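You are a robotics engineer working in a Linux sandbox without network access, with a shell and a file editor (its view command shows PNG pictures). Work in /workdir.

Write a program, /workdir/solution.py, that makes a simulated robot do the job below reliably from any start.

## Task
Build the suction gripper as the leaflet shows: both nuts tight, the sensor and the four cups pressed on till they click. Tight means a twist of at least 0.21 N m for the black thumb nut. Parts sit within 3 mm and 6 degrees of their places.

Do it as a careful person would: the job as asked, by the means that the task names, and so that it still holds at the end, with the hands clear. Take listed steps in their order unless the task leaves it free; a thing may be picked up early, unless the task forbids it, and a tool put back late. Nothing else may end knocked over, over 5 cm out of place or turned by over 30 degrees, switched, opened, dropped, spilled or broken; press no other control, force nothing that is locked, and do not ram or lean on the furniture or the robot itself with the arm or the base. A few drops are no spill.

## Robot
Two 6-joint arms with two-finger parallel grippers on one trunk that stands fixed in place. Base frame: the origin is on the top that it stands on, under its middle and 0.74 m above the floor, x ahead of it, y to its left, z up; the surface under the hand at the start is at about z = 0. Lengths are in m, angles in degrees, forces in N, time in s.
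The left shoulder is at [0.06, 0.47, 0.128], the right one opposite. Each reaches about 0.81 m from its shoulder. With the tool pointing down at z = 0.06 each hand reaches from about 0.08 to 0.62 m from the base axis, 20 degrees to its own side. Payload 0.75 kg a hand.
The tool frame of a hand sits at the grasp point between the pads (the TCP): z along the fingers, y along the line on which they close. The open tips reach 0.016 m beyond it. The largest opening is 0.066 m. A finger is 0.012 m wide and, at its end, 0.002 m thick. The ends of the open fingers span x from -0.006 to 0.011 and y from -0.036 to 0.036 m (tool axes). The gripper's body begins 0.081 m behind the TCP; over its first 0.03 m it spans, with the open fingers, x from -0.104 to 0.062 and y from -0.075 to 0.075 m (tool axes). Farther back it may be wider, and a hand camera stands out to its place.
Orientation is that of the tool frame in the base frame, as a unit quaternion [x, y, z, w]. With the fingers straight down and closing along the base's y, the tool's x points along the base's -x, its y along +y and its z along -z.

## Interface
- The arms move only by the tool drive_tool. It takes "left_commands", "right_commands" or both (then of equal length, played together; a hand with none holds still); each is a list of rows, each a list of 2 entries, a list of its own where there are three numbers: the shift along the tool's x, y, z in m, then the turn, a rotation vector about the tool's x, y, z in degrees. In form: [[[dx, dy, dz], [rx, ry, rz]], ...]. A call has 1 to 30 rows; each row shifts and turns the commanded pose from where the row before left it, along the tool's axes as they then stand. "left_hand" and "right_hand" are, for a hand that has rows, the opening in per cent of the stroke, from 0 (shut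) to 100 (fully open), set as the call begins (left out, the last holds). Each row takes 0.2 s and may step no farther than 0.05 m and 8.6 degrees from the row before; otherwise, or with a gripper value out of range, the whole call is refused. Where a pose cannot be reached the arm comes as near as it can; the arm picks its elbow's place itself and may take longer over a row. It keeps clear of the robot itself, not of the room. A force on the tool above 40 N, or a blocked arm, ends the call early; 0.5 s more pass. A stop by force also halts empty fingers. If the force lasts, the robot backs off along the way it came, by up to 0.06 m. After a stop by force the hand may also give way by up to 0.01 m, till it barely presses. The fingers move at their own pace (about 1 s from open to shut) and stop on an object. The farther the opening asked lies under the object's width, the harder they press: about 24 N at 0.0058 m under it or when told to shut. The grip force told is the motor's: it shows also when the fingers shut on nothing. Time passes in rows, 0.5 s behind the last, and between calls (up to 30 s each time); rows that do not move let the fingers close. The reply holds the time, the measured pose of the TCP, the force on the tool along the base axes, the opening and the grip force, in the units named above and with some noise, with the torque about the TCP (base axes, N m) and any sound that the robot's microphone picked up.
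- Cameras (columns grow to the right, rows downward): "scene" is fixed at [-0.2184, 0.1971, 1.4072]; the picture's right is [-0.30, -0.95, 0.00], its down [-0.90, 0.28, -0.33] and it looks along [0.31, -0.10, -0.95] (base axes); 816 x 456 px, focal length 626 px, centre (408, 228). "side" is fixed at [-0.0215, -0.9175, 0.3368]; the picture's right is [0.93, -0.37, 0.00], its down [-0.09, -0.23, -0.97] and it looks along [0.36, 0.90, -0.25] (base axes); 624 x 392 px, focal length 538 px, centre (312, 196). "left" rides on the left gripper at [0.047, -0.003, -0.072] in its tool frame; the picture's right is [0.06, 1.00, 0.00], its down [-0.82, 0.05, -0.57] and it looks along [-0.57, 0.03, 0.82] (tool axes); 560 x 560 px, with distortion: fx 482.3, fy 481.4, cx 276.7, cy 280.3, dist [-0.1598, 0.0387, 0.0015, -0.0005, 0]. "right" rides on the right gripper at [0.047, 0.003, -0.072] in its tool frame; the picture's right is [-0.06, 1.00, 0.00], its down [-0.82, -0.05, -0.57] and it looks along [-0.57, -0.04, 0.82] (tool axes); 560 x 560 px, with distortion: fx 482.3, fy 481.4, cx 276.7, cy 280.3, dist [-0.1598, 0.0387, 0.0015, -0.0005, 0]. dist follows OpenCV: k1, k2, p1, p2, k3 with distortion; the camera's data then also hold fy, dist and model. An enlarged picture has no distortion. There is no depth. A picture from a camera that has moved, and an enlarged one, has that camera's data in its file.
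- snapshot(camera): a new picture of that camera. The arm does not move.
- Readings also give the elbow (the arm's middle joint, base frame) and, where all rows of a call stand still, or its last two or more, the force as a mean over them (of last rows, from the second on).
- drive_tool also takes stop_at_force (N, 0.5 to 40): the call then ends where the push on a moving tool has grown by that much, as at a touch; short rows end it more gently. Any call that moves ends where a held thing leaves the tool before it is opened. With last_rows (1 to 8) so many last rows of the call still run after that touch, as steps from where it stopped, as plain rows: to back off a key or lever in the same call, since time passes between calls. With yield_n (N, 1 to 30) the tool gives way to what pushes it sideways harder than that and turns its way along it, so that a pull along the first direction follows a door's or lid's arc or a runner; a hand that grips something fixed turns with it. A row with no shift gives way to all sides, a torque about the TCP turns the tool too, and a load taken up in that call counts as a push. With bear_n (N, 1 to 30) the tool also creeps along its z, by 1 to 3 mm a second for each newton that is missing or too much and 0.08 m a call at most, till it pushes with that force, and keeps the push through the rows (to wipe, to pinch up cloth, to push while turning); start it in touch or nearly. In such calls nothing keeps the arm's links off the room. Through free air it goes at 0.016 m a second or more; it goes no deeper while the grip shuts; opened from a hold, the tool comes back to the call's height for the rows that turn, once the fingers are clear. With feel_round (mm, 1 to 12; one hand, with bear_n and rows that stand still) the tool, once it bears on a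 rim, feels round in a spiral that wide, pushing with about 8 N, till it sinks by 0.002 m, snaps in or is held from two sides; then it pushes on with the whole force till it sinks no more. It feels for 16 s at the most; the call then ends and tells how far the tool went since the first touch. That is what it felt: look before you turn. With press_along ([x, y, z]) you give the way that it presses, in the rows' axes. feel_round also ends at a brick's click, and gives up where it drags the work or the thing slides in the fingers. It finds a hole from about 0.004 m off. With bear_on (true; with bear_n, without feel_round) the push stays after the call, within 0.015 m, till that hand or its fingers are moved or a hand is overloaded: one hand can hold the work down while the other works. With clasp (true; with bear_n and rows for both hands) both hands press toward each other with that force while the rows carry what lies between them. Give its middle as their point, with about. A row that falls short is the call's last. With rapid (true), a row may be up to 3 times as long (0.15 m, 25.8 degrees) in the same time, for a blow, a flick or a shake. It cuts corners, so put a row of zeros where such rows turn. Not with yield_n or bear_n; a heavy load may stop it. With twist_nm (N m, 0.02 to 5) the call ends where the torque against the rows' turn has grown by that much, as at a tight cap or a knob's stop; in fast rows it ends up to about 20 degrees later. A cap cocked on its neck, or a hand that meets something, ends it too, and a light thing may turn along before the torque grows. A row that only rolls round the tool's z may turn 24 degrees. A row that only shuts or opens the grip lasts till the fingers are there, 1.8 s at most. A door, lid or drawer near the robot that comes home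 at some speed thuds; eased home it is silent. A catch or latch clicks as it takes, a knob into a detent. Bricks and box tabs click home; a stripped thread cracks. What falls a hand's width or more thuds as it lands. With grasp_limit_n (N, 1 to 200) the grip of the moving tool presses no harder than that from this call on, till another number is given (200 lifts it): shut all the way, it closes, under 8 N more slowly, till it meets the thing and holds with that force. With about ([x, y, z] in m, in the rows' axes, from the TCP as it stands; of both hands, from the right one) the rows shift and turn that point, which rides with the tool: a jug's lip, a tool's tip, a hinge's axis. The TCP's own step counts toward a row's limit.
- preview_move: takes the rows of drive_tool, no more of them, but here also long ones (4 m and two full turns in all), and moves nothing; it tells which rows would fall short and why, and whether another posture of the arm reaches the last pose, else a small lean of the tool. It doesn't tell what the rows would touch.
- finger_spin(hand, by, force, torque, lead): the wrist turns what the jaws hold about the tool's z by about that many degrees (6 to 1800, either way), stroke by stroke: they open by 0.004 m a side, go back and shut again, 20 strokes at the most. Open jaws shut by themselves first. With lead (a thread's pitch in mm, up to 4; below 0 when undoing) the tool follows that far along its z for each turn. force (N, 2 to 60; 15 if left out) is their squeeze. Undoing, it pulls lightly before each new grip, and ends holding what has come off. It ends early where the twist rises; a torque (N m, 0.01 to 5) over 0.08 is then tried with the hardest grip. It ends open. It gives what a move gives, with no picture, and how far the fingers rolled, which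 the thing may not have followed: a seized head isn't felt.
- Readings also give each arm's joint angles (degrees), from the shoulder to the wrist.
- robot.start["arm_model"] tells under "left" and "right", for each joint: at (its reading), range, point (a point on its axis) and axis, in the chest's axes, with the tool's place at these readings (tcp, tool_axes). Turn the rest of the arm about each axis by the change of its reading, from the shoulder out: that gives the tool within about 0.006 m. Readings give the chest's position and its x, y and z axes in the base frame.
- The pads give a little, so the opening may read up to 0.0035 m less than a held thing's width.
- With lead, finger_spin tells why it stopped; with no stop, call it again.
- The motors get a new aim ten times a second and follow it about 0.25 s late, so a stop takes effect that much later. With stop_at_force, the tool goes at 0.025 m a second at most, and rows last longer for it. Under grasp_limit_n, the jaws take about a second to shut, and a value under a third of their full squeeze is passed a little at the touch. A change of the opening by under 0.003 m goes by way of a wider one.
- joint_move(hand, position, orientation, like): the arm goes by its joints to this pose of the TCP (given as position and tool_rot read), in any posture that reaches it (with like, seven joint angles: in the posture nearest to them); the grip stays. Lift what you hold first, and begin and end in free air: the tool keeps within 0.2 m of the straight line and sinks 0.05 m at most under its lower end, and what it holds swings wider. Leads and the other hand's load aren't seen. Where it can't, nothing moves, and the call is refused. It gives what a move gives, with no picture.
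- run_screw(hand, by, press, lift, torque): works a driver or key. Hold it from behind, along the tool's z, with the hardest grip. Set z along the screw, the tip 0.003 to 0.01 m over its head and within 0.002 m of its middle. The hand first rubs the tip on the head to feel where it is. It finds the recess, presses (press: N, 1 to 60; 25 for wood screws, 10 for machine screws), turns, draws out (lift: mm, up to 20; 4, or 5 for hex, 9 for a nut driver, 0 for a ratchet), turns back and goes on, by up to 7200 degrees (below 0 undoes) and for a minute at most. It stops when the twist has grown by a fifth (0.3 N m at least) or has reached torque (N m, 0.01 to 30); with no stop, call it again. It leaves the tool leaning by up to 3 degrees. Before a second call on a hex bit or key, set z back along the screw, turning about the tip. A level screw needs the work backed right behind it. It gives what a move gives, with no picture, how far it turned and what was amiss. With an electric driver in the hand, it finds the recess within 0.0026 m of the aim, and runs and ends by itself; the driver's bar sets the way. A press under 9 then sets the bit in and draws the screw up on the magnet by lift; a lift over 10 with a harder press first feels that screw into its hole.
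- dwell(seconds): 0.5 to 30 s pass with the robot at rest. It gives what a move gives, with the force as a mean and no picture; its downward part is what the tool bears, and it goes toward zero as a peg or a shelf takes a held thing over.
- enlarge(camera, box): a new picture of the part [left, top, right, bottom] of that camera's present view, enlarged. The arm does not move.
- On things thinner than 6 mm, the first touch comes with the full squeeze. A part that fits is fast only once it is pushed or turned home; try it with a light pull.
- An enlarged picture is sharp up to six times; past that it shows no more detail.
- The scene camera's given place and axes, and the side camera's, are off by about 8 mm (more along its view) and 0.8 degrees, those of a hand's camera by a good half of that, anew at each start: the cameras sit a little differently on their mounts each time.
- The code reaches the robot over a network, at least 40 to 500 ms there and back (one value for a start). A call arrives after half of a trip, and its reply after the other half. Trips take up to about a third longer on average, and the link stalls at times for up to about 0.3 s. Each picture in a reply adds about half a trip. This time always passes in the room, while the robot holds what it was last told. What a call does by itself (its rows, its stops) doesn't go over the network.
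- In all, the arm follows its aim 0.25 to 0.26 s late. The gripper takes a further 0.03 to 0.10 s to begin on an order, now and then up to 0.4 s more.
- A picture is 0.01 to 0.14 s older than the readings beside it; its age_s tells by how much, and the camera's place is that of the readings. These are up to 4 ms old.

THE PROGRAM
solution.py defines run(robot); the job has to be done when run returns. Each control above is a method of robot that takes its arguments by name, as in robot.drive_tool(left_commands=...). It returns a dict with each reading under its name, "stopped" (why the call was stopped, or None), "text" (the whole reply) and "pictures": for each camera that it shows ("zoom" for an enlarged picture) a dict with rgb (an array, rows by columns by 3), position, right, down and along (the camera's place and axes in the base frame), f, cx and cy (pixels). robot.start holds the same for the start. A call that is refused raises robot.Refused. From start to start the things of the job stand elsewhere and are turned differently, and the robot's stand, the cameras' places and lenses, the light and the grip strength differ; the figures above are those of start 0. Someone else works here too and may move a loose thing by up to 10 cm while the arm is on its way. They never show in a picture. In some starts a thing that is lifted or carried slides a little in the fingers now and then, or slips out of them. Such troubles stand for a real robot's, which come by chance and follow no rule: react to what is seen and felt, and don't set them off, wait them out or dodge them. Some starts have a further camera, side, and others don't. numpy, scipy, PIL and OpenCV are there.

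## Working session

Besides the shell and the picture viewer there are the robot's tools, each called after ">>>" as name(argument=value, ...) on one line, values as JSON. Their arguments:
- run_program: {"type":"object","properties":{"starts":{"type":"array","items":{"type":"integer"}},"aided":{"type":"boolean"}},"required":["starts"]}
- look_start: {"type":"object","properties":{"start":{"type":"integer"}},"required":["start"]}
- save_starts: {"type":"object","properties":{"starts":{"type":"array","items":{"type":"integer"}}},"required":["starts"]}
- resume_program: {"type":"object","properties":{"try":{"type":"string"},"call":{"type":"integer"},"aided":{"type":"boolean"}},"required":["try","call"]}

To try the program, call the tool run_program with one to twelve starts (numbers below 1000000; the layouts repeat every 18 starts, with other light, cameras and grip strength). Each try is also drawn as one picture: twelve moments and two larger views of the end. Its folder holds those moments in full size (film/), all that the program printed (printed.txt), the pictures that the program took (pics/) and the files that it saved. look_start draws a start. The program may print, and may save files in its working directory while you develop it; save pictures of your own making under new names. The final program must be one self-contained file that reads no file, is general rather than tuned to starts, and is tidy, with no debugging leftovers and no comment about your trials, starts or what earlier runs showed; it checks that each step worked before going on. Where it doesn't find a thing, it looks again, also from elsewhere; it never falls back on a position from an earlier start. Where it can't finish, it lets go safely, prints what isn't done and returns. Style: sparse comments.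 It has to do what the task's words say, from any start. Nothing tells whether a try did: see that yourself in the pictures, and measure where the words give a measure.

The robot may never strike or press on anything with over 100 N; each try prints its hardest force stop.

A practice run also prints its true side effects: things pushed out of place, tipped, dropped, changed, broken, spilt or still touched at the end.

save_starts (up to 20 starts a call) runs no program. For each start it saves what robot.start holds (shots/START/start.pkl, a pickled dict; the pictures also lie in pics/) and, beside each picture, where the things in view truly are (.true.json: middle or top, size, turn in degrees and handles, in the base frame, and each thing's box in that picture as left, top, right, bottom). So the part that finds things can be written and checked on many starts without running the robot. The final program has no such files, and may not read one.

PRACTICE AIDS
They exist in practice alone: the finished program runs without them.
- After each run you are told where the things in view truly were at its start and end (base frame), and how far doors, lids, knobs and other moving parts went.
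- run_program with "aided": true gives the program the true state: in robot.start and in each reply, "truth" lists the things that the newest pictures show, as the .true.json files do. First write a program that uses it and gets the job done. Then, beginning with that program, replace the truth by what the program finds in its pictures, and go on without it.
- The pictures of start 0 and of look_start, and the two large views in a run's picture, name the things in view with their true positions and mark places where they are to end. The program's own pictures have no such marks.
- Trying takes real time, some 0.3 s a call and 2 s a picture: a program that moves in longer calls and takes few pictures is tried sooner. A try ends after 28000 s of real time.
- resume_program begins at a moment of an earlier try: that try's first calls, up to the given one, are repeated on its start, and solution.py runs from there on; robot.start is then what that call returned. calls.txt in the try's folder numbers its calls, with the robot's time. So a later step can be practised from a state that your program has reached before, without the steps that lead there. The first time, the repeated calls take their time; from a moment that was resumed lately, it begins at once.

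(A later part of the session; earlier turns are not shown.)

>>> run_program(starts=[71,75,78,79,80,81,82,83,84,85,86,87], aided=true)

```text
start 71: the program ran to its end; ended at 48 s after 21 calls; force stops 0; side effects: none; picture: runs/030_start71/film.png
truly, at the start (base frame, m): gripper body middle [0.33, -0.021, 0.044], turned -27.0 degrees; blue cross arm middle [0.207, 0.134, 0.028], turned -91.0 degrees; blue cross arm middle [0.52, 0.319, 0.028], turned -37.0 degrees; stem spring middle [0.215, 0.385, 0.014], turned 140.0 degrees; stem spring middle [0.403, 0.267, 0.026], turned 29.0 degrees; stem spring middle [0.295, 0.189, 0.007], turned -9.0 degrees; stem spring middle [0.278, 0.381, 0.014], turned 131.0 degrees; black thumb nut middle [0.185, 0.187, 0.011], turned -15.0 degrees; black thumb nut middle [0.27, 0.253, 0.023], turned -6.0 degrees; green suction cup middle [0.268, -0.241, 0.031], turned 70.0 degrees; green suction cup middle [0.185, -0.279, 0.031], turned 71.0 degrees; green suction cup middle [0.339, -0.321, 0.019], turned 24.0 degrees; green suction cup middle [0.304, -0.389, 0.019], turned 4.0 degrees; sheet sensor middle [0.17, -0.115, 0.034], turned -53.0 degrees; spring board middle [0.323, 0.256, 0.012], turned -99.0 degrees; cup board middle [0.279, -0.229, 0.013], turned -95.0 degrees
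truly, at the end (base frame, m): gripper body middle [0.33, -0.021, 0.044], turned -27.0 degrees; blue cross arm middle [0.207, 0.134, 0.028], turned -91.0 degrees; blue cross arm middle [0.52, 0.319, 0.028], turned -37.0 degrees; stem spring middle [0.215, 0.385, 0.014], turned 140.0 degrees; stem spring middle [0.403, 0.267, 0.026], turned 29.0 degrees; stem spring middle [0.295, 0.189, 0.007], turned -9.0 degrees; stem spring middle [0.278, 0.381, 0.014], turned 131.0 degrees; black thumb nut middle [0.185, 0.187, 0.011], turned -15.0 degrees; black thumb nut middle [0.27, 0.253, 0.023], turned -6.0 degrees; green suction cup middle [0.268, -0.241, 0.031], turned 70.0 degrees; green suction cup middle [0.339, -0.321, 0.019], turned 24.0 degrees; green suction cup middle [0.304, -0.389, 0.019], turned 4.0 degrees; sheet sensor middle [0.17, -0.115, 0.034], turned -53.0 degrees; cup board middle [0.279, -0.229, 0.013], turned -95.0 degrees; spring board middle [0.323, 0.256, 0.012], turned -99.0 degrees; leaflet middle [0.564, -0.025, 0.133], turned -90.0 degrees
t47 cam [ 0.5 -0.1  1.1] body [-6.  4.] flet [-8.  7.]
{} cpu 18 193

start 75: the program ran to its end; ended at 83 s after 33 calls; force stops 0; side effects: none; picture: runs/030_start75/film.png
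truly, at the start (base frame, m): gripper body middle [0.247, 0.03, 0.044], turned 148.0 degrees; blue cross arm middle [0.413, 0.015, 0.028], turned -3.0 degrees; blue cross arm middle [0.32, 0.205, 0.028], turned -91.0 degrees; stem spring middle [0.43, 0.427, 0.014], turned -80.0 degrees; stem spring middle [0.177, 0.193, 0.014], turned 53.0 degrees; stem spring middle [0.279, 0.428, 0.014], turned -158.0 degrees; stem spring middle [0.294, 0.319, 0.026], turned 58.0 degrees; black thumb nut middle [0.439, 0.229, 0.011], turned -150.0 degrees; black thumb nut middle [0.185, 0.267, 0.011], turned 125.0 degrees; green suction cup middle [0.474, -0.317, 0.019], turned -72.0 degrees; green suction cup middle [0.391, -0.17, 0.019], turned -14.0 degrees; green suction cup middle [0.335, -0.395, 0.019], turned -131.0 degrees; green suction cup middle [0.227, -0.344, 0.031], turned -103.0 degrees; sheet sensor middle [0.185, -0.241, 0.034], turned -40.0 degrees; spring board middle [0.366, 0.318, 0.012], turned -82.0 degrees; cup board middle [0.319, -0.297, 0.013], turned -93.0 degrees
truly, at the end (base frame, m): gripper body middle [0.247, 0.03, 0.044], turned 148.0 degrees; blue cross arm middle [0.413, 0.015, 0.028], turned -3.0 degrees; blue cross arm middle [0.32, 0.205, 0.028], turned -91.0 degrees; stem spring middle [0.43, 0.427, 0.014], turned -80.0 degrees; stem spring middle [0.177, 0.193, 0.014], turned 53.0 degrees; stem spring middle [0.279, 0.428, 0.014], turned -158.0 degrees; stem spring middle [0.294, 0.319, 0.026], turned 58.0 degrees; black thumb nut middle [0.439, 0.229, 0.011], turned -150.0 degrees; black thumb nut middle [0.185, 0.267, 0.011], turned 125.0 degrees; green suction cup middle [0.474, -0.317, 0.019], turned -72.0 degrees; green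 suction cup middle [0.391, -0.17, 0.019], turned -14.0 degrees; green suction cup middle [0.335, -0.395, 0.019], turned -131.0 degrees; green suction cup middle [0.227, -0.344, 0.031], turned -103.0 degrees; sheet sensor middle [0.185, -0.241, 0.034], turned -40.0 degrees; spring board middle [0.366, 0.318, 0.012], turned -82.0 degrees; cup board middle [0.319, -0.297, 0.013], turned -93.0 degrees
forced
t82 cam [ 0.5 -0.8  0.7] body [-2.  3.] flet [-6.  3.]
{} cpu 29 202

start 78: the program ran to its end; ended at 56 s after 21 calls; force stops 0; side effects: none; picture: runs/030_start78/film.png
truly, at the start (base frame, m): gripper body middle [0.257, 0.071, 0.044], turned -87.0 degrees; blue cross arm middle [0.317, 0.251, 0.028], turned -86.0 degrees; blue cross arm middle [0.322, 0.317, 0.028], turned -86.0 degrees; stem spring middle [0.434, 0.272, 0.014], turned -102.0 degrees; stem spring middle [0.279, 0.199, 0.014], turned 165.0 degrees; stem spring middle [0.494, 0.398, 0.014], turned -138.0 degrees; stem spring middle [0.394, 0.071, 0.014], turned 100.0 degrees; black thumb nut middle [0.192, 0.323, 0.011], turned 83.0 degrees; black thumb nut middle [0.168, 0.253, 0.011], turned 51.0 degrees; green suction cup middle [0.186, -0.123, 0.019], turned -85.0 degrees; green suction cup middle [0.395, -0.017, 0.019], turned -82.0 degrees; green suction cup middle [0.394, -0.137, 0.031], turned -17.0 degrees; green suction cup middle [0.164, -0.252, 0.019], turned -51.0 degrees; sheet sensor middle [0.264, -0.176, 0.046], turned 113.0 degrees; cup board middle [0.29, -0.192, 0.013], turned -95.0 degrees; leaflet middle [0.564, 0.075, 0.133], turned -90.0 degrees
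truly, at the end (base frame, m): gripper body middle [0.257, 0.071, 0.044], turned -87.0 degrees; blue cross arm middle [0.317, 0.251, 0.028], turned -86.0 degrees; blue cross arm middle [0.322, 0.317, 0.028], turned -86.0 degrees; stem spring middle [0.434, 0.272, 0.014], turned -102.0 degrees; stem spring middle [0.279, 0.199, 0.014], turned 165.0 degrees; stem spring middle [0.494, 0.398, 0.014], turned -138.0 degrees; stem spring middle [0.394, 0.071, 0.014], turned 100.0 degrees; black thumb nut middle [0.192, 0.323, 0.011], turned 83.0 degrees; black thumb nut middle [0.168, 0.253, 0.011], turned 51.0 degrees; green suction cup middle [0.186, -0.123, 0.019], turned -85.0 degrees; green suction cup middle [0.395, -0.017, 0.019], turned -82.0 degrees; green suction cup middle [0.394, -0.137, 0.031], turned -17.0 degrees; green suction cup middle [0.164, -0.252, 0.019], turned -51.0 degrees; sheet sensor middle [0.264, -0.176, 0.046], turned 113.0 degrees; spring board middle [0.325, 0.41, 0.012], turned -90.0 degrees; cup board middle [0.29, -0.192, 0.013], turned -95.0 degrees
t55 cam [-0.   0.1  1.1] body [-0.  3.] flet [-4.  7.]
{} cpu 17 193

start 79: the program ran to its end; ended at 78 s after 33 calls; force stops 0; side effects: none; picture: runs/030_start79/film.png
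truly, at the start (base frame, m): gripper body middle [0.307, 0.001, 0.044], turned 80.0 degrees; blue cross arm middle [0.376, 0.187, 0.028], turned -103.0 degrees; blue cross arm middle [0.394, 0.256, 0.028], turned -91.0 degrees; stem spring middle [0.531, 0.277, 0.014], turned -2.0 degrees; stem spring middle [0.252, 0.234, 0.014], turned -68.0 degrees; stem spring middle [0.459, 0.433, 0.014], turned 72.0 degrees; stem spring middle [0.45, 0.124, 0.014], turned -165.0 degrees; black thumb nut middle [0.252, 0.443, 0.011], turned -168.0 degrees; black thumb nut middle [0.516, 0.359, 0.011], turned 177.0 degrees; green suction cup middle [0.179, -0.157, 0.019], turned 7.0 degrees; green suction cup middle [0.235, -0.352, 0.019], turned -75.0 degrees; green suction cup middle [0.198, -0.219, 0.031], turned -59.0 degrees; green suction cup middle [0.168, -0.302, 0.019], turned -152.0 degrees; sheet sensor middle [0.255, -0.15, 0.046], turned -73.0 degrees; cup board middle [0.294, -0.211, 0.013], turned -89.0 degrees; leaflet middle [0.592, 0.039, 0.133], turned -90.0 degrees
truly, at the end (base frame, m): gripper body middle [0.307, 0.001, 0.044], turned 80.0 degrees; blue cross arm middle [0.376, 0.187, 0.028], turned -103.0 degrees; blue cross arm middle [0.394, 0.256, 0.028], turned -91.0 degrees; stem spring middle [0.531, 0.277, 0.014], turned -2.0 degrees; stem spring middle [0.252, 0.234, 0.014], turned -68.0 degrees; stem spring middle [0.459, 0.433, 0.014], turned 72.0 degrees; stem spring middle [0.45, 0.124, 0.014], turned -165.0 degrees; black thumb nut middle [0.516, 0.359, 0.011], turned 177.0 degrees; green suction cup middle [0.179, -0.157, 0.019], turned 7.0 degrees; green suction cup middle [0.235, -0.352, 0.019], turned -75.0 degrees; green suction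 cup middle [0.198, -0.219, 0.031], turned -59.0 degrees; green suction cup middle [0.168, -0.302, 0.019], turned -152.0 degrees; sheet sensor middle [0.255, -0.15, 0.046], turned -73.0 degrees; spring board middle [0.375, 0.36, 0.012], turned -90.0 degrees; cup board middle [0.294, -0.211, 0.013], turned -89.0 degrees; leaflet middle [0.592, 0.039, 0.133], turned -90.0 degrees
forced
t78 cam [0.3 0.3 1.1] body [ 2. -2.] flet [ 0. -1.]
{} cpu 28 195

start 80: the program ran to its end; ended at 122 s after 49 calls; force stops 0; side effects: none; picture: runs/030_start80/film.png
truly, at the start (base frame, m): gripper body middle [0.263, -0.091, 0.044], turned -1.0 degrees; blue cross arm middle [0.333, 0.154, 0.028], turned 93.0 degrees; blue cross arm middle [0.146, 0.122, 0.028], turned 166.0 degrees; stem spring middle [0.25, 0.072, 0.014], turned -121.0 degrees; stem spring middle [0.216, 0.064, 0.014], turned -12.0 degrees; stem spring middle [0.438, 0.347, 0.014], turned -97.0 degrees; stem spring middle [0.455, 0.403, 0.014], turned -29.0 degrees; black thumb nut middle [0.242, 0.429, 0.011], turned -23.0 degrees; black thumb nut middle [0.379, 0.216, 0.011], turned 27.0 degrees; green suction cup middle [0.341, 0.059, 0.019], turned -101.0 degrees; green suction cup middle [0.472, -0.314, 0.019], turned 48.0 degrees; green suction cup middle [0.421, 0.021, 0.019], turned 57.0 degrees; green suction cup middle [0.131, -0.313, 0.019], turned -79.0 degrees; sheet sensor middle [0.396, -0.368, 0.034], turned -69.0 degrees; leaflet middle [0.563, -0.027, 0.133], turned -90.0 degrees; spring board middle [0.325, 0.31, 0.012], turned -90.0 degrees
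truly, at the end (base frame, m): gripper body middle [0.263, -0.091, 0.044], turned -1.0 degrees; blue cross arm middle [0.333, 0.154, 0.028], turned 93.0 degrees; blue cross arm middle [0.146, 0.122, 0.028], turned 166.0 degrees; stem spring middle [0.25, 0.072, 0.014], turned -121.0 degrees; stem spring middle [0.216, 0.064, 0.014], turned -12.0 degrees; stem spring middle [0.438, 0.347, 0.014], turned -97.0 degrees; stem spring middle [0.455, 0.403, 0.014], turned -29.0 degrees; black thumb nut middle [0.242, 0.429, 0.011], turned -23.0 degrees; black thumb nut middle [0.379, 0.216, 0.011], turned 27.0 degrees; green suction cup middle [0.341, 0.059, 0.019], turned -101.0 degrees; green suction cup middle [0.472, -0.314, 0.019], turned 48.0 degrees; green suction cup middle [0.421, 0.021, 0.019], turned 57.0 degrees; green suction cup middle [0.131, -0.313, 0.019], turned -79.0 degrees; sheet sensor middle [0.396, -0.368, 0.034], turned -69.0 degrees; spring board middle [0.325, 0.31, 0.012], turned -90.0 degrees; cup board middle [0.245, -0.292, 0.013], turned -64.0 degrees
forced
forced
t122 cam [0.5 0.1 1.4] body [0. 1.] flet [-3.  1.]
{} cpu 42 198

start 81: the program ran to its end; ended at 132 s after 49 calls; force stops 0; side effects: none; picture: runs/030_start81/film.png
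truly, at the start (base frame, m): gripper body middle [0.194, 0.01, 0.044], turned 149.0 degrees; blue cross arm middle [0.16, 0.153, 0.028], turned 90.0 degrees; blue cross arm middle [0.457, 0.377, 0.028], turned 165.0 degrees; stem spring middle [0.202, 0.393, 0.026], turned 136.0 degrees; stem spring middle [0.251, 0.209, 0.014], turned 153.0 degrees; stem spring middle [0.174, 0.209, 0.014], turned 104.0 degrees; stem spring middle [0.079, 0.34, 0.014], turned 96.0 degrees; black thumb nut middle [0.291, 0.438, 0.011], turned 171.0 degrees; black thumb nut middle [0.242, 0.261, 0.011], turned -157.0 degrees; green suction cup middle [0.101, -0.169, 0.019], turned -56.0 degrees; green suction cup middle [0.241, -0.244, 0.031], turned -8.0 degrees; green suction cup middle [0.328, -0.14, 0.019], turned -70.0 degrees; green suction cup middle [0.276, -0.33, 0.019], turned 116.0 degrees; sheet sensor middle [0.327, -0.195, 0.046], turned 96.0 degrees; leaflet middle [0.464, 0.025, 0.133], turned -90.0 degrees; cup board middle [0.23, -0.22, 0.013], turned -90.0 degrees
truly, at the end (base frame, m): gripper body middle [0.194, 0.01, 0.044], turned 149.0 degrees; blue cross arm middle [0.16, 0.153, 0.028], turned 90.0 degrees; blue cross arm middle [0.457, 0.377, 0.028], turned 165.0 degrees; stem spring middle [0.202, 0.393, 0.026], turned 136.0 degrees; stem spring middle [0.251, 0.209, 0.014], turned 153.0 degrees; stem spring middle [0.174, 0.209, 0.014], turned 104.0 degrees; stem spring middle [0.079, 0.34, 0.014], turned 96.0 degrees; black thumb nut middle [0.291, 0.438, 0.011], turned 171.0 degrees; black thumb nut middle [0.242, 0.261, 0.011], turned -157.0 degrees; green suction cup middle [0.101, -0.169, 0.019], turned -56.0 degrees; green suction cup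 middle [0.241, -0.244, 0.031], turned -8.0 degrees; green suction cup middle [0.328, -0.14, 0.019], turned -70.0 degrees; green suction cup middle [0.276, -0.33, 0.019], turned 116.0 degrees; sheet sensor middle [0.327, -0.195, 0.046], turned 96.0 degrees; spring board middle [0.225, 0.36, 0.012], turned -90.0 degrees; cup board middle [0.23, -0.22, 0.013], turned -90.0 degrees
forced
forced
t132 cam [-0.2  0.1  1.1] body [-1. -1.] flet [-4. -3.]
{} cpu 44 204

start 82: the program ran to its end; ended at 115 s after 49 calls; force stops 0; side effects: none; picture: runs/030_start82/film.png
truly, at the start (base frame, m): gripper body middle [0.377, 0.02, 0.044], turned -102.0 degrees; blue cross arm middle [0.376, 0.192, 0.028], turned -98.0 degrees; blue cross arm middle [0.24, 0.5, 0.028], turned -75.0 degrees; stem spring middle [0.448, 0.479, 0.014], turned -75.0 degrees; stem spring middle [0.213, 0.324, 0.014], turned -100.0 degrees; stem spring middle [0.522, 0.261, 0.014], turned 28.0 degrees; stem spring middle [0.336, 0.286, 0.014], turned 123.0 degrees; black thumb nut middle [0.517, 0.413, 0.011], turned -124.0 degrees; black thumb nut middle [0.286, 0.259, 0.011], turned -58.0 degrees; green suction cup middle [0.23, -0.165, 0.019], turned 138.0 degrees; green suction cup middle [0.376, -0.215, 0.031], turned -135.0 degrees; green suction cup middle [0.369, -0.088, 0.019], turned 122.0 degrees; green suction cup middle [0.522, -0.259, 0.019], turned -89.0 degrees; sheet sensor middle [0.399, -0.338, 0.034], turned 4.0 degrees; spring board middle [0.375, 0.36, 0.012], turned -90.0 degrees; cup board middle [0.38, -0.22, 0.013], turned -90.0 degrees
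truly, at the end (base frame, m): gripper body middle [0.377, 0.02, 0.044], turned -102.0 degrees; blue cross arm middle [0.376, 0.192, 0.028], turned -98.0 degrees; blue cross arm middle [0.24, 0.5, 0.028], turned -75.0 degrees; stem spring middle [0.448, 0.479, 0.014], turned -75.0 degrees; stem spring middle [0.213, 0.324, 0.014], turned -100.0 degrees; stem spring middle [0.522, 0.261, 0.014], turned 28.0 degrees; stem spring middle [0.336, 0.286, 0.014], turned 123.0 degrees; black thumb nut middle [0.517, 0.413, 0.011], turned -124.0 degrees; black thumb nut middle [0.286, 0.259, 0.011], turned -58.0 degrees; green suction cup middle [0.23, -0.165, 0.019], turned 138.0 degrees; green suction cup middle [0.376, -0.215, 0.031], turned -135.0 degrees; green suction cup middle [0.369, -0.088, 0.019], turned 122.0 degrees; green suction cup middle [0.522, -0.259, 0.019], turned -89.0 degrees; sheet sensor middle [0.399, -0.338, 0.034], turned 4.0 degrees; spring board middle [0.375, 0.36, 0.012], turned -90.0 degrees; cup board middle [0.38, -0.22, 0.013], turned -90.0 degrees
forced
forced
t115 cam [ 0.  -0.   1.1] body [-4. -2.] flet [-5. -4.]
{} cpu 43 195

start 83: the program ran to its end; ended at 198 s after 85 calls; force stops 0; side effects: none; picture: runs/030_start83/film.png
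truly, at the start (base frame, m): gripper body middle [0.215, -0.054, 0.044], turned -131.0 degrees; blue cross arm middle [0.399, 0.115, 0.028], turned -97.0 degrees; blue cross arm middle [0.361, 0.21, 0.028], turned -99.0 degrees; stem spring middle [0.29, 0.39, 0.014], turned -173.0 degrees; stem spring middle [0.503, 0.324, 0.014], turned 60.0 degrees; stem spring middle [0.473, 0.042, 0.014], turned -65.0 degrees; stem spring middle [0.329, 0.413, 0.014], turned -95.0 degrees; black thumb nut middle [0.515, 0.392, 0.011], turned 48.0 degrees; black thumb nut middle [0.222, 0.111, 0.011], turned -89.0 degrees; green suction cup middle [0.464, -0.055, 0.019], turned -44.0 degrees; green suction cup middle [0.476, -0.361, 0.019], turned 31.0 degrees; green suction cup middle [0.37, -0.377, 0.019], turned -34.0 degrees; green suction cup middle [0.392, 0.03, 0.019], turned 19.0 degrees; sheet sensor middle [0.311, -0.322, 0.046], turned -142.0 degrees; spring board middle [0.375, 0.31, 0.012], turned -90.0 degrees; cup board middle [0.391, -0.263, 0.013], turned -89.0 degrees
truly, at the end (base frame, m): gripper body middle [0.215, -0.054, 0.044], turned -131.0 degrees; blue cross arm middle [0.399, 0.115, 0.028], turned -97.0 degrees; blue cross arm middle [0.361, 0.21, 0.028], turned -99.0 degrees; stem spring middle [0.29, 0.39, 0.014], turned -173.0 degrees; stem spring middle [0.503, 0.324, 0.014], turned 60.0 degrees; stem spring middle [0.473, 0.042, 0.014], turned -65.0 degrees; stem spring middle [0.329, 0.413, 0.014], turned -95.0 degrees; black thumb nut middle [0.515, 0.392, 0.011], turned 48.0 degrees; black thumb nut middle [0.222, 0.111, 0.011], turned -89.0 degrees; green suction cup middle [0.464, -0.055, 0.019], turned -44.0 degrees; green suction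 cup middle [0.476, -0.361, 0.019], turned 31.0 degrees; green suction cup middle [0.37, -0.377, 0.019], turned -34.0 degrees; green suction cup middle [0.392, 0.03, 0.019], turned 19.0 degrees; sheet sensor middle [0.311, -0.322, 0.046], turned -142.0 degrees; spring board middle [0.375, 0.31, 0.012], turned -90.0 degrees; cup board middle [0.391, -0.263, 0.013], turned -89.0 degrees
forced
Stopped: the body is not to be found
{'the body is not to be found': 1} cpu 56 200

start 84: the program ran to its end; ended at 46 s after 21 calls; force stops 0; side effects: none; picture: runs/030_start84/film.png
truly, at the start (base frame, m): gripper body middle [0.159, -0.052, 0.044], turned -107.0 degrees; blue cross arm middle [0.253, 0.157, 0.028], turned -102.0 degrees; blue cross arm middle [0.318, -0.038, 0.028], turned 159.0 degrees; stem spring middle [0.323, 0.267, 0.026], turned 58.0 degrees; stem spring middle [0.385, 0.285, 0.014], turned -97.0 degrees; stem spring middle [0.153, 0.33, 0.014], turned 155.0 degrees; stem spring middle [0.212, 0.246, 0.014], turned -167.0 degrees; black thumb nut middle [0.409, 0.394, 0.011], turned 29.0 degrees; black thumb nut middle [0.11, 0.178, 0.011], turned -177.0 degrees; green suction cup middle [0.128, -0.235, 0.019], turned 88.0 degrees; green suction cup middle [0.162, -0.322, 0.019], turned 98.0 degrees; green suction cup middle [0.369, -0.253, 0.031], turned -60.0 degrees; green suction cup middle [0.199, -0.394, 0.019], turned 54.0 degrees; sheet sensor middle [0.213, -0.223, 0.046], turned 34.0 degrees; cup board middle [0.28, -0.27, 0.013], turned -90.0 degrees; leaflet middle [0.514, -0.025, 0.133], turned -90.0 degrees
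truly, at the end (base frame, m): gripper body middle [0.159, -0.052, 0.044], turned -107.0 degrees; blue cross arm middle [0.253, 0.157, 0.028], turned -102.0 degrees; blue cross arm middle [0.318, -0.038, 0.028], turned 159.0 degrees; stem spring middle [0.323, 0.267, 0.026], turned 58.0 degrees; stem spring middle [0.385, 0.285, 0.014], turned -97.0 degrees; stem spring middle [0.153, 0.33, 0.014], turned 155.0 degrees; stem spring middle [0.212, 0.246, 0.014], turned -167.0 degrees; black thumb nut middle [0.409, 0.394, 0.011], turned 29.0 degrees; black thumb nut middle [0.11, 0.178, 0.011], turned -177.0 degrees; green suction cup middle [0.128, -0.235, 0.019], turned 88.0 degrees; green suction cup middle [0.162, -0.322, 0.019], turned 98.0 degrees; green suction cup middle [0.369, -0.253, 0.031], turned -60.0 degrees; green suction cup middle [0.199, -0.394, 0.019], turned 54.0 degrees; sheet sensor middle [0.213, -0.223, 0.046], turned 34.0 degrees; spring board middle [0.275, 0.31, 0.012], turned -90.0 degrees; cup board middle [0.28, -0.27, 0.013], turned -90.0 degrees
t46 cam [-0.1 -0.1  1.1] body [0. 2.] flet [ 2. -1.]
{} cpu 19 193

start 85: the program ran to its end; ended at 45 s after 21 calls; force stops 0; side effects: none; picture: runs/030_start85/film.png
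truly, at the start (base frame, m): gripper body middle [0.326, -0.01, 0.044], turned 83.0 degrees; blue cross arm middle [0.296, 0.14, 0.028], turned -96.0 degrees; blue cross arm middle [0.372, 0.232, 0.028], turned -83.0 degrees; stem spring middle [0.265, 0.422, 0.014], turned 44.0 degrees; stem spring middle [0.309, 0.284, 0.007], turned 173.0 degrees; stem spring middle [0.483, 0.254, 0.014], turned -169.0 degrees; stem spring middle [0.356, 0.482, 0.014], turned -16.0 degrees; black thumb nut middle [0.508, 0.44, 0.011], turned 45.0 degrees; black thumb nut middle [0.438, 0.474, 0.011], turned 34.0 degrees; green suction cup middle [0.335, -0.307, 0.019], turned 171.0 degrees; green suction cup middle [0.401, -0.336, 0.019], turned 142.0 degrees; green suction cup middle [0.449, -0.043, 0.019], turned -159.0 degrees; green suction cup middle [0.466, 0.046, 0.019], turned 141.0 degrees; sheet sensor middle [0.255, -0.287, 0.034], turned -26.0 degrees; spring board middle [0.375, 0.36, 0.012], turned -90.0 degrees; cup board middle [0.38, -0.22, 0.013], turned -90.0 degrees
truly, at the end (base frame, m): gripper body middle [0.326, -0.01, 0.044], turned 83.0 degrees; blue cross arm middle [0.296, 0.14, 0.028], turned -96.0 degrees; blue cross arm middle [0.372, 0.232, 0.028], turned -83.0 degrees; stem spring middle [0.265, 0.422, 0.014], turned 44.0 degrees; stem spring middle [0.309, 0.284, 0.007], turned 173.0 degrees; stem spring middle [0.483, 0.254, 0.014], turned -169.0 degrees; stem spring middle [0.356, 0.482, 0.014], turned -16.0 degrees; black thumb nut middle [0.508, 0.44, 0.011], turned 45.0 degrees; black thumb nut middle [0.438, 0.474, 0.011], turned 34.0 degrees; green suction cup middle [0.335, -0.307, 0.019], turned 171.0 degrees; green suction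 cup middle [0.401, -0.336, 0.019], turned 142.0 degrees; green suction cup middle [0.449, -0.043, 0.019], turned -159.0 degrees; green suction cup middle [0.466, 0.046, 0.019], turned 141.0 degrees; sheet sensor middle [0.255, -0.287, 0.034], turned -26.0 degrees; spring board middle [0.375, 0.36, 0.012], turned -90.0 degrees; cup board middle [0.38, -0.22, 0.013], turned -90.0 degrees
t45 cam [0.6 0.2 1.1] body [1. 0.] flet [-4.  4.]
{} cpu 18 193

start 86: the program ran to its end; ended at 77 s after 33 calls; force stops 0; side effects: none; picture: runs/030_start86/film.png
truly, at the start (base frame, m): gripper body middle [0.273, -0.009, 0.044], turned -84.0 degrees; blue cross arm middle [0.356, 0.137, 0.028], turned -89.0 degrees; blue cross arm middle [0.288, 0.22, 0.028], turned 93.0 degrees; stem spring middle [0.353, 0.399, 0.014], turned -140.0 degrees; stem spring middle [0.205, 0.178, 0.014], turned -174.0 degrees; stem spring middle [0.166, 0.115, 0.014], turned 157.0 degrees; stem spring middle [0.165, 0.338, 0.014], turned -81.0 degrees; black thumb nut middle [0.405, 0.053, 0.011], turned 68.0 degrees; black thumb nut middle [0.251, 0.434, 0.011], turned -117.0 degrees; green suction cup middle [0.299, -0.21, 0.019], turned 17.0 degrees; green suction cup middle [0.397, -0.269, 0.031], turned -128.0 degrees; green suction cup middle [0.163, -0.205, 0.019], turned -9.0 degrees; green suction cup middle [0.393, -0.445, 0.019], turned 134.0 degrees; sheet sensor middle [0.237, -0.173, 0.034], turned 151.0 degrees; spring board middle [0.325, 0.31, 0.012], turned -90.0 degrees; leaflet middle [0.564, -0.025, 0.133], turned -90.0 degrees
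truly, at the end (base frame, m): gripper body middle [0.273, -0.009, 0.044], turned -84.0 degrees; blue cross arm middle [0.356, 0.137, 0.028], turned -89.0 degrees; blue cross arm middle [0.288, 0.22, 0.028], turned 93.0 degrees; stem spring middle [0.353, 0.399, 0.014], turned -140.0 degrees; stem spring middle [0.205, 0.178, 0.014], turned -174.0 degrees; stem spring middle [0.166, 0.115, 0.014], turned 157.0 degrees; stem spring middle [0.165, 0.338, 0.014], turned -81.0 degrees; black thumb nut middle [0.405, 0.053, 0.011], turned 68.0 degrees; black thumb nut middle [0.251, 0.434, 0.011], turned -117.0 degrees; green suction cup middle [0.299, -0.21, 0.019], turned 17.0 degrees; green suction cup middle [0.397, -0.269, 0.031], turned -128.0 degrees; green suction cup middle [0.163, -0.205, 0.019], turned -9.0 degrees; green suction cup middle [0.393, -0.445, 0.019], turned 134.0 degrees; sheet sensor middle [0.237, -0.173, 0.034], turned 151.0 degrees; spring board middle [0.325, 0.31, 0.012], turned -90.0 degrees; cup board middle [0.34, -0.307, 0.013], turned -91.0 degrees
forced
t77 cam [-0.  -0.1  1.1] body [2. 1.] flet [0. 3.]
{} cpu 30 198

start 87: the program ran to its end; ended at 86 s after 33 calls; force stops 0; side effects: none; picture: runs/030_start87/film.png
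truly, at the start (base frame, m): gripper body middle [0.2, -0.041, 0.044], turned 41.0 degrees; blue cross arm middle [0.236, 0.126, 0.028], turned -100.0 degrees; blue cross arm middle [0.151, 0.258, 0.028], turned -2.0 degrees; stem spring middle [0.356, 0.291, 0.026], turned 58.0 degrees; stem spring middle [0.349, -0.038, 0.014], turned 94.0 degrees; stem spring middle [0.371, 0.23, 0.026], turned 26.0 degrees; stem spring middle [0.282, 0.21, 0.026], turned -134.0 degrees; black thumb nut middle [0.311, 0.409, 0.011], turned -62.0 degrees; green suction cup middle [0.21, -0.296, 0.031], turned -67.0 degrees; green suction cup middle [0.404, -0.144, 0.019], turned -76.0 degrees; green suction cup middle [0.366, -0.283, 0.031], turned 105.0 degrees; green suction cup middle [0.312, -0.398, 0.019], turned 161.0 degrees; sheet sensor middle [0.412, -0.089, 0.034], turned -170.0 degrees; cup board middle [0.267, -0.256, 0.013], turned -91.0 degrees; leaflet middle [0.547, -0.014, 0.133], turned -88.0 degrees; spring board middle [0.307, 0.265, 0.012], turned -76.0 degrees
truly, at the end (base frame, m): gripper body middle [0.2, -0.041, 0.044], turned 41.0 degrees; blue cross arm middle [0.236, 0.126, 0.028], turned -100.0 degrees; blue cross arm middle [0.151, 0.258, 0.028], turned -2.0 degrees; stem spring middle [0.356, 0.291, 0.026], turned 58.0 degrees; stem spring middle [0.349, -0.038, 0.014], turned 94.0 degrees; stem spring middle [0.371, 0.23, 0.026], turned 26.0 degrees; stem spring middle [0.282, 0.21, 0.026], turned -134.0 degrees; black thumb nut middle [0.497, 0.271, 0.011], turned 17.0 degrees; black thumb nut middle [0.311, 0.409, 0.011], turned -62.0 degrees; green suction cup middle [0.21, -0.296, 0.031], turned -67.0 degrees; green suction cup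 middle [0.404, -0.144, 0.019], turned -76.0 degrees; green suction cup middle [0.366, -0.283, 0.031], turned 105.0 degrees; green suction cup middle [0.312, -0.398, 0.019], turned 161.0 degrees; sheet sensor middle [0.412, -0.089, 0.034], turned -170.0 degrees; spring board middle [0.307, 0.265, 0.012], turned -76.0 degrees; cup board middle [0.267, -0.256, 0.013], turned -91.0 degrees
forced
t85 cam [-0.  -0.1  1.1] body [-7.  0.] flet [-11.   0.]
{} cpu 28 198
```

```bash
cd /workdir/dev; ls; wc -l p*.py; cat build.sh; cat /workdir/runs/030_start83/log.txt | head -120
```

```text
b1.py
b2.py
b3.py
b4.py
bench.pkl
build.sh
chk.py
d_collect.py
d_drop.py
d_log.py
d_setup.py
data.py
ed.py
lg.sh
lib.py
lv.py
offline.py
old
p0_head.py
p1_geom.py
p2_models.py
p3_vision.py
p4_kin.py
p5_arm.py
p6_plan.py
p7_find.py
p8_cell.py
p9_job.py
recal.py
rp.py
sh.py
shape.py
st.py
sv.py
t1.py
t10.py
t11.py
t12.py
t13.py
t14.py
t15.py
t16.py
t17.py
t18.py
t19.py
t2.py
t20.py
t21.py
t22.py
t23.py
t24.py
t25.py
t3.py
t4.py
t5.py
t6.py
t7.py
t8.py
t9.py
t_board.py
t_body.py
t_col.py
t_find.py
t_knob.py
t_leaf.py
t_mos.py
t_parts.py
t_plan.py
t_plan2.py
t_plan3.py
t_scan.py
t_shape.py
t_show.py
truth18.pkl
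util.py
x1.py
x_base.py
x_probe.py
    17 p0_head.py
   219 p1_geom.py
   189 p2_models.py
   224 p3_vision.py
    47 p4_kin.py
   411 p5_arm.py
   171 p6_plan.py
   203 p7_find.py
   279 p8_cell.py
   450 p9_job.py
  2210 total
#!/bin/bash
# usage: build.sh [extra files...]  -> /workdir/solution.py
cd /workdir/dev; cat p[0-9]_*.py "$@" > ../solution.py; python3 -c "import ast;ast.parse(open('/workdir/solution.py').read())"
   0.0  {'OPENBLAS_NUM_THREADS': '1', 'OMP_NUM_THREADS': '1'} 2
   0.0  set_up
   3.3   leaflet 0.44 [620. -10.] alt 0.29545382
   3.3   scan [(np.float32(0.48), array([225., -55.]))]
  14.8   observe M(0.06,997,28,False)
  19.6   observe M(0.07,764,3,False)
  25.8   observe M(0.06,958,7,False)
  30.8   observe M(0.05,716,4,False)
  35.1   observe M(0.07,709,8,False)
  39.0   scan [(np.float32(0.2), array([210., -60.]))]
  45.6   observe M(0.59,707,6,True)
  49.7   observe M(0.13,790,5,False)
  53.9   observe M(0.21,644,21,False)
  57.8   observe M(0.58,846,64,False)
  61.7   observe M(0.64,600,69,False)
  70.6   scan [(np.float32(0.14), array([210., -55.]))]
  84.3   observe M(0.61,706,8,True)
  88.3   observe M(0.17,795,20,False)
  92.7   observe M(0.21,642,19,False)
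  96.4   observe M(0.58,822,60,False)
 100.2   observe M(0.64,587,68,False)
 103.4   scan [(np.float32(0.26), array([230., -50.]))]
 110.0   observe M(0.62,651,6,True)
 113.9   observe M(0.14,784,5,False)
 118.0   observe M(0.64,684,87,False)
 121.8   observe M(0.58,843,67,False)
 125.7   observe M(0.65,590,61,False)
 134.2   scan [(np.float32(0.23), array([205., -55.]))]
 147.7   observe M(0.60,718,5,True)
 151.8   observe M(0.16,787,19,False)
 156.1   observe M(0.63,677,65,False)
 159.9   observe M(0.57,840,75,False)
 163.8   observe M(0.64,587,54,False)
 166.7   scan [(np.float32(0.29), array([210., -45.]))]
 173.3   observe M(0.61,732,5,True)
 177.2   observe M(0.16,792,17,False)
 181.3   observe M(0.62,669,101,False)
 184.9   observe M(0.58,846,70,False)
 188.6   observe M(0.63,590,70,False)
 197.2   !! set_up Hopeless('the body is not to be found') ['set_up:1613']
```

```bash
cd /workdir/dev; cat p8_cell.py; cat d_setup.py
```

```text
# ---------------------------------------------------------------- the table as last seen

PARKING = (0.30, 0.42, 0.29)
PLACES = np.array([p for p in itertools.product(np.arange(-0.025, 0.6, 0.025), np.arange(-0.525, 0.54, 0.025), [0.0])])


class Seat:
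    """A place for a part on the body, or on the part in another seat."""

    def __init__(self, kind, offset, host=None):
        self.kind, self.offset, self.host = kind, offset, host
        self.filled = self.done = False

    def pose(self):
        return self.offset if self.host is None else self.host.pose() @ self.offset


def leaflet_steps():
    arms = [Seat(CROSS_ARM, pose(about_z(90 * DEG), (x, 0, 0.06))) for x in (-0.07, 0.07)]
    return [arms, [Seat(NUT, shift(x, 0, 0.076)) for x in (-0.07, 0.07)], [Seat(SENSOR, shift(z=0.062))],
            *([Seat(kind, shift(x, 0, z), arm) for arm in arms for x in (-0.068, 0.068)]
              for kind, z in ((SPRING, 0.016), (CUP, 0.045)))]


def solids_of(things):
    return sum((model.solids.moved(T) for model, T in things), Solids())


def upright(T, height=0.0):
    return pose(about_z(bearing(T[:3, 0])), (*T[:2, 3], height))


class Cell:
    """The arms, and what their cameras have seen of the things round them."""

    def __init__(self, robot):
        self.robot, self.ear = robot, Ear()
        self.arms = [Arm(robot, self.ear, "left"), Arm(robot, self.ear, "right")]
        self.steps = leaflet_steps()
        self.seats = sum(self.steps, [])
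        self.calibration = self.leaflet = None
        self.boards, self.loose, self.dropped = [], [], []
        self.last_seen = dict.fromkeys(KINDS, np.array([0.3, 0, 0]))

    def body(self):
        return self.calibration.body()

    def assembly(self, seats):
        model = Model(BODY.spacing).join(BODY, np.eye(4))
        for seat in seats:
            model.join(seat.kind.model, seat.pose(), edges=seat.kind is CROSS_ARM)
        return model

    def fill(self, seat, filled=True):
        seat.filled = filled
        self.calibration.model = self.assembly(seat for seat in self.seats if seat.filled)

    def fixtures(self):
        return [(STAND, np.eye(4)), (LEAFLET, self.leaflet), (self.calibration.model, self.body())]

    def things(self, without=None):
        return self.fixtures() + self.boards + [(part.kind.model, part.T) for part in self.loose if part is not without]

    def other(self, arm):
        return self.arms[arm is self.arms[0]]

    def room(self, arm, without=None):
        other = self.other(arm)
        points = [apply(T, model.skin) for model, T in self.things(without)]
        points.append(apply(other.tool(self.parking(other)), HAND_SKIN))
        return Room(arm, np.vstack(points), solids_of(self.fixtures()), max(0.61, self.leaflet[0, 3] + 0.1))

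    def parking(self, arm):
        return backward(pose(tool_frame(-12 * DEG * arm.side), np.multiply(PARKING, (1, arm.side, 1))), arm.shoulder)

    def move(self, arm, goal, opening=None):
        """Takes an arm to a posture by a free way, once the other one is parked."""
        other = self.other(arm)
        if np.abs(other.q - self.parking(other)).max() > 5 * DEG:
            self.travel(other, self.parking(other))
        arm.goal, other.goal = goal, None
        self.travel(arm, goal, opening)

    def travel(self, arm, goal, opening=None):
        if not in_range(goal):
            raise Trouble("out of reach")
        self.other(arm).aim = None
        for _ in range(2):
            reply = arm.travel(self.room(arm).route(goal, max(arm.opening, opening or 0)), opening=opening)
            if np.linalg.norm(arm.tool()[:3, 3] - arm.tool(goal)[:3, 3]) < 15 * MM:
                return
            if reply["stopped"]:
                break
            arm.aim = None
        raise Trouble("the %s arm did not arrive" % arm.name)

    def park(self):
        for arm in self.arms:
            self.travel(arm, self.parking(arm))

    def look_at(self, point, distance, arms=None, opening=WIDEST, **wishes):
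        """Brings the handiest camera over a point and takes a picture."""
        choices = [(self.room(arm).viewpoint(point, distance, **wishes), arm) for arm in arms or self.arms]
        choices = [(choice, arm) for choice, arm in choices if choice]
        if not choices:
            raise Trouble("no clear view")
        (_, q), arm = min(choices, key=lambda c: c[0][0] + 2 * np.linalg.norm(point - c[1].shoulder)
                          + 0.5 * np.linalg.norm(point - c[1].tool()[:3, 3]))
        self.move(arm, q, opening)
        return arm, arm.mask_fingers(arm.view())

    def scene(self):
        return View(self.ear.hear(self.robot.snapshot(camera="scene"))["pictures"]["scene"])

    def set_up(self):
        """Parks the arms, finds the body and the leaflet, and calibrates both arms on the body."""
        for arm in self.arms:
            arm.take_aim(self.parking(arm))
        view = self.scene()
        self.leaflet = find_leaflet([view])
        for arm, y in zip(self.arms * 3, (0, 0, 0.13, -0.13, 0, 0)):
            seen = scan([view], BODY, (0.05, 0.55), (-0.3, 0.3), np.arange(0, 180, 6) * DEG, 5 * MM)[0][1]
            self.calibration = Calibration(self.arms, np.r_[seen[:2, 3], bearing(seen[:3, 0])])
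            try:
                views = sum(map(self.calibrate, self.arms), [])
                break
            except Trouble:
                _, view = self.look_at(np.array([0.26, y, 0.1]), 0.32, [arm])
        else:
            raise Hopeless("the body is not to be found")
        for arm, q, view in views:
            view.camera = arm.tool(q) @ arm.mount
        self.leaflet = find_leaflet([view for *_, view in views])

    def calibrate(self, arm):
        """Gives three pictures of the body from several sides and one of the leaflet, with the arm's readings."""
        views = []
        for swing, tilt, opening in ((0, 0, WIDEST), (45, 25, 0.035), (-50, 0, WIDEST), (20, 15, 0.035), (-25, 25, WIDEST)):
            top = self.body()[:3, 3] + 0.1 * Z
            _, view = self.look_at(top, 0.21, [arm], opening, tilt=tilt * DEG,
                                   azimuth=bearing(top - arm.shoulder) + swing * DEG)
            arm.see_fingers(view)
            if self.calibration.observe(arm, view).good:
                self.note_table(arm, view)
                views.append((arm, arm.q, view))
            if len(views) == 3:
                end = np.array([self.leaflet[0, 3] - 0.08, 0.15 * arm.side, 0.07])
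                _, view = self.look_at(end, 0.38, [arm], azimuth=-20 * DEG * arm.side, tilt=15 * DEG)
                return views + [(arm, arm.q, view)]
        raise Trouble("the body is not where it seemed to be")

    def note_table(self, arm, view):
        """Gathers the table's colour as this arm's camera renders it."""
        pixels = view.pixels(PLACES)
        seen = view.shows(pixels) & ~solids_of(self.fixtures()).hide(view.camera[:3, 3], PLACES)
        columns, rows = pixels[seen].astype(int).T
        arm.table_tones += list(tones(view)[1:, rows, columns].T)

    def sweep(self, middle, distance=0.37):
        """Pictures that cover the table, the places nearest a point first."""
        solids = solids_of(self.fixtures())
        places = PLACES + 0.02 * Z
        places = places[solids.distance(places) > 0.015]
        places = places[(places[:, 0] < self.leaflet[0, 3] - 0.09) | (np.abs(places[:, 1] - self.leaflet[1, 3]) > 0.21)]
        while len(places) > 10:
            crowd = spatial.cKDTree(places).query_ball_point(places, 0.15, return_length=True)
            point = places[(crowd * np.exp(-2 * np.linalg.norm(places - middle, axis=1))).argmax()]
            places = places[np.linalg.norm(places - point, axis=1) > 0.16 * distance]
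            try:
                arm, view = self.look_at(point, distance)
            except Trouble:
                continue
            eye = view.camera[:3, 3]
            covered = (np.hypot(*(places - eye)[:, :2].T) < eye[2]) & ~solids.hide(eye, places)
            for offset in 0.02 * circle(4):
                covered &= view.shows(view.pixels(places + offset))
            places, middle = places[~covered], point
            yield arm, view

    def explore(self):
        """Looks over the whole table for the boards and the parts."""
        views = list(self.sweep(np.array([0.3, -0.45, 0])))
        for arm, view in views:
            self.note_table(arm, view)
        evidence = sum(on_map(view, self.signs(arm, view)["board"], BOARD) for arm, view in views)
        evidence /= sum(on_map(view, 1, BOARD) for _, view in views) + 0.2
        for model, T in self.fixtures()[1:]:
            evidence[footprint(apply(T, model.skin))] = 0
        self.boards = []
        for model, T in find_boards(evidence * on_table(GRID)):
            self.boards.append((model, max((T, T @ pose(about_z(np.pi))), key=lambda turned: sum(
                self.fit_board(view, model, turned)[1] for _, view in views))))
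        for arm, view in views:
            self.survey(arm, view)

    def search(self, kind):
        """Looks about, from afar and then from closer by, till a part of this kind shows up."""
        for distance in (0.34, 0.26):
            for arm, view in self.sweep(self.last_seen[kind], distance):
                self.survey(arm, view)
                for part in [part for part in self.loose if part.kind is kind]:
                    if part in self.loose and self.inspect(part) and part.kind is kind:
                        return [part]
        raise Hopeless("no %s is to be found" % kind.name)

    def signs(self, arm, view):
        return colours(view, np.median(arm.table_tones, 0))

    def fit_board(self, view, model, T):
        """A board's pose as this view has it, and the number of its edge points that bear it out."""
        match = fit_on_table(view, model, T, solids_of(self.fixtures()), 3, 1.5)
        good = match.count > 90 and match.support > 0.3
        return upright(match.T) if good else T, match.count * match.support

    def survey(self, arm, view):
        """Brings the list of loose parts up to date with a picture."""
        self.boards = [(model, self.fit_board(view, model, T)[0]) for model, T in self.boards]
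        signs, solids = self.signs(arm, view), solids_of(self.fixtures() + self.boards)
        found = find_parts(view, signs, self.boards, solids)
        solids += solids_of((part.kind.model, part.T) for part in found)
        unseen = list(self.loose)
        for new in found:
            twins = [old for old in unseen if old.kind.colour == new.kind.colour and old.gap(new.middle()) < 4 * MM]
            if twins:
                old = min(twins, key=lambda old: np.linalg.norm(old.middle() - new.middle()))
                unseen.remove(old)
                if new.quality > 0.7 * old.quality:
                    old.kind, old.T, old.quality = new.kind, new.T, new.quality
            else:
                self.loose.append(new)
        eye = view.camera[:3, 3]
        for old in unseen:
            if np.hypot(*(old.middle() - eye)[:2]) < eye[2] and share_shown(view, old, solids) > 0.9:
                evidence = on_map(view, signs[old.kind.colour])
                if overlay(evidence, cast(eye, apply(old.T, old.kind.patch)), 5 * MM)[0] < 0.15:
                    self.forget(old)

    def forget(self, part):
        self.loose.remove(part)
        self.last_seen[part.kind] = part.middle()

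    def inspect(self, part, arm=None):
        """Takes a close look at a part, or two that agree if it does not stand; tells whether it is still there."""
        axes = []
        for swing in (0, 70, -70, 140):
            part.quality = 0.0
            azimuth = bearing(part.middle() - (arm or self.arms[int(part.middle()[1] < 0)]).shoulder) + swing * DEG
            arm, view = self.look_at(part.middle(), 0.25 if part.kind is CROSS_ARM else 0.2, arm and [arm],
                                     azimuth=azimuth, tilt=(-4 + 10 * len(axes)) * DEG)
            self.survey(arm, view)
            if part not in self.loose:
                return False
            if part.quality:
                axis = part.T[:3, 2]
                if any((abs if part.kind is SPRING else float)(axis @ other) > 0.97 for other in axes or [Z]):
                    return True
                axes.append(axis)
        if not part.quality:
            self.forget(part)
        return part in self.loose

    def free_spots(self, part):
        """Roomy places on the table: the handiest for each arm, and for both."""
        points = np.vstack([apply(T, model.skin) for model, T in [*self.things(), (self.assembly(self.seats), self.body())]])
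        room = spatial.cKDTree(points[points[:, 2] < 0.2, :2]).query(PLACES[:, :2])[0]
        room *= solids_of(self.things()).distance(PLACES + 5 * MM * Z) > 0
        room -= np.ptp(part.kind.patch[:, 0]) / 2
        spans = np.array([np.linalg.norm((PLACES - arm.shoulder)[:, :2], axis=1) for arm in self.arms])
        merit = np.where(room > 0.025, np.minimum(room, 0.09), -9) - 0.05 * np.linalg.norm(PLACES - part.middle(), axis=1)
        merit -= np.maximum(np.abs(PLACES[:, 1]) - 0.45, 0) + np.maximum(PLACES[:, 0] - 0.52, 0) + np.maximum(0.08 - PLACES[:, 0], 0)
        spots = []
        for awkward in [*np.abs(spans - 0.37) * 0.3] * 2 + [np.maximum(spans.max(0) - 0.5, 0)] * 2:
            best = (merit - awkward).argmax()
            if merit[best] > -1:
                spots.append(PLACES[best])
                merit = np.where(np.linalg.norm(PLACES - PLACES[best], axis=1) < 0.06, -9, merit)
        return spots

def _build(s):
    s.set_up()
    tr={t['name']:t for v in D['views'] for t in v['truth']}; tr.update({t['name']:t for t in D['robot'].start.get('truth',[])})
    out=f"t{D['clock']:.0f} cam {np.round(D['robot'].start['pictures']['scene']['position'],2)}"
    for n,T in (('gripper body',s.body()),('leaflet',s.leaflet)):
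        if n in tr: out+=f" {n[-4:]} {((T[:2,3]-tr[n]['centre'][:2])/MM).round()}"
    print(out); say(out)
Job.build=_build; Job.finish=lambda s:0
_scan=scan
def scan(views,model,*a):
    f=_scan(views,model,*a)
    if model is BODY:
        say('scan',[(round(sc,2),T[:2,3]/MM) for sc,T in f[:1]]); D['scans']=D.get('scans',0)+1
        k=int(abs(D['robot'].start['left_position'][0]*1e4+D['robot'].start['right_position'][1]*1e5))%3
        if D['scans']<=k: print('forced'); return [(0,shift(0.05,0.09,0)@f[0][1]@pose(about_z(1.0)))]
    else: say('leaflet',round(f[0][0],2),f[0][1][:2,3]/MM,'alt',max(_scan(views,LEAFLET,(0.38,0.72),ys,np.arange(-4,5,4)*DEG,4*MM)[0][0] for ys in((-0.4,f[0][1][1,3]-0.04),(f[0][1][1,3]+0.04,0.4))))
    return f
```

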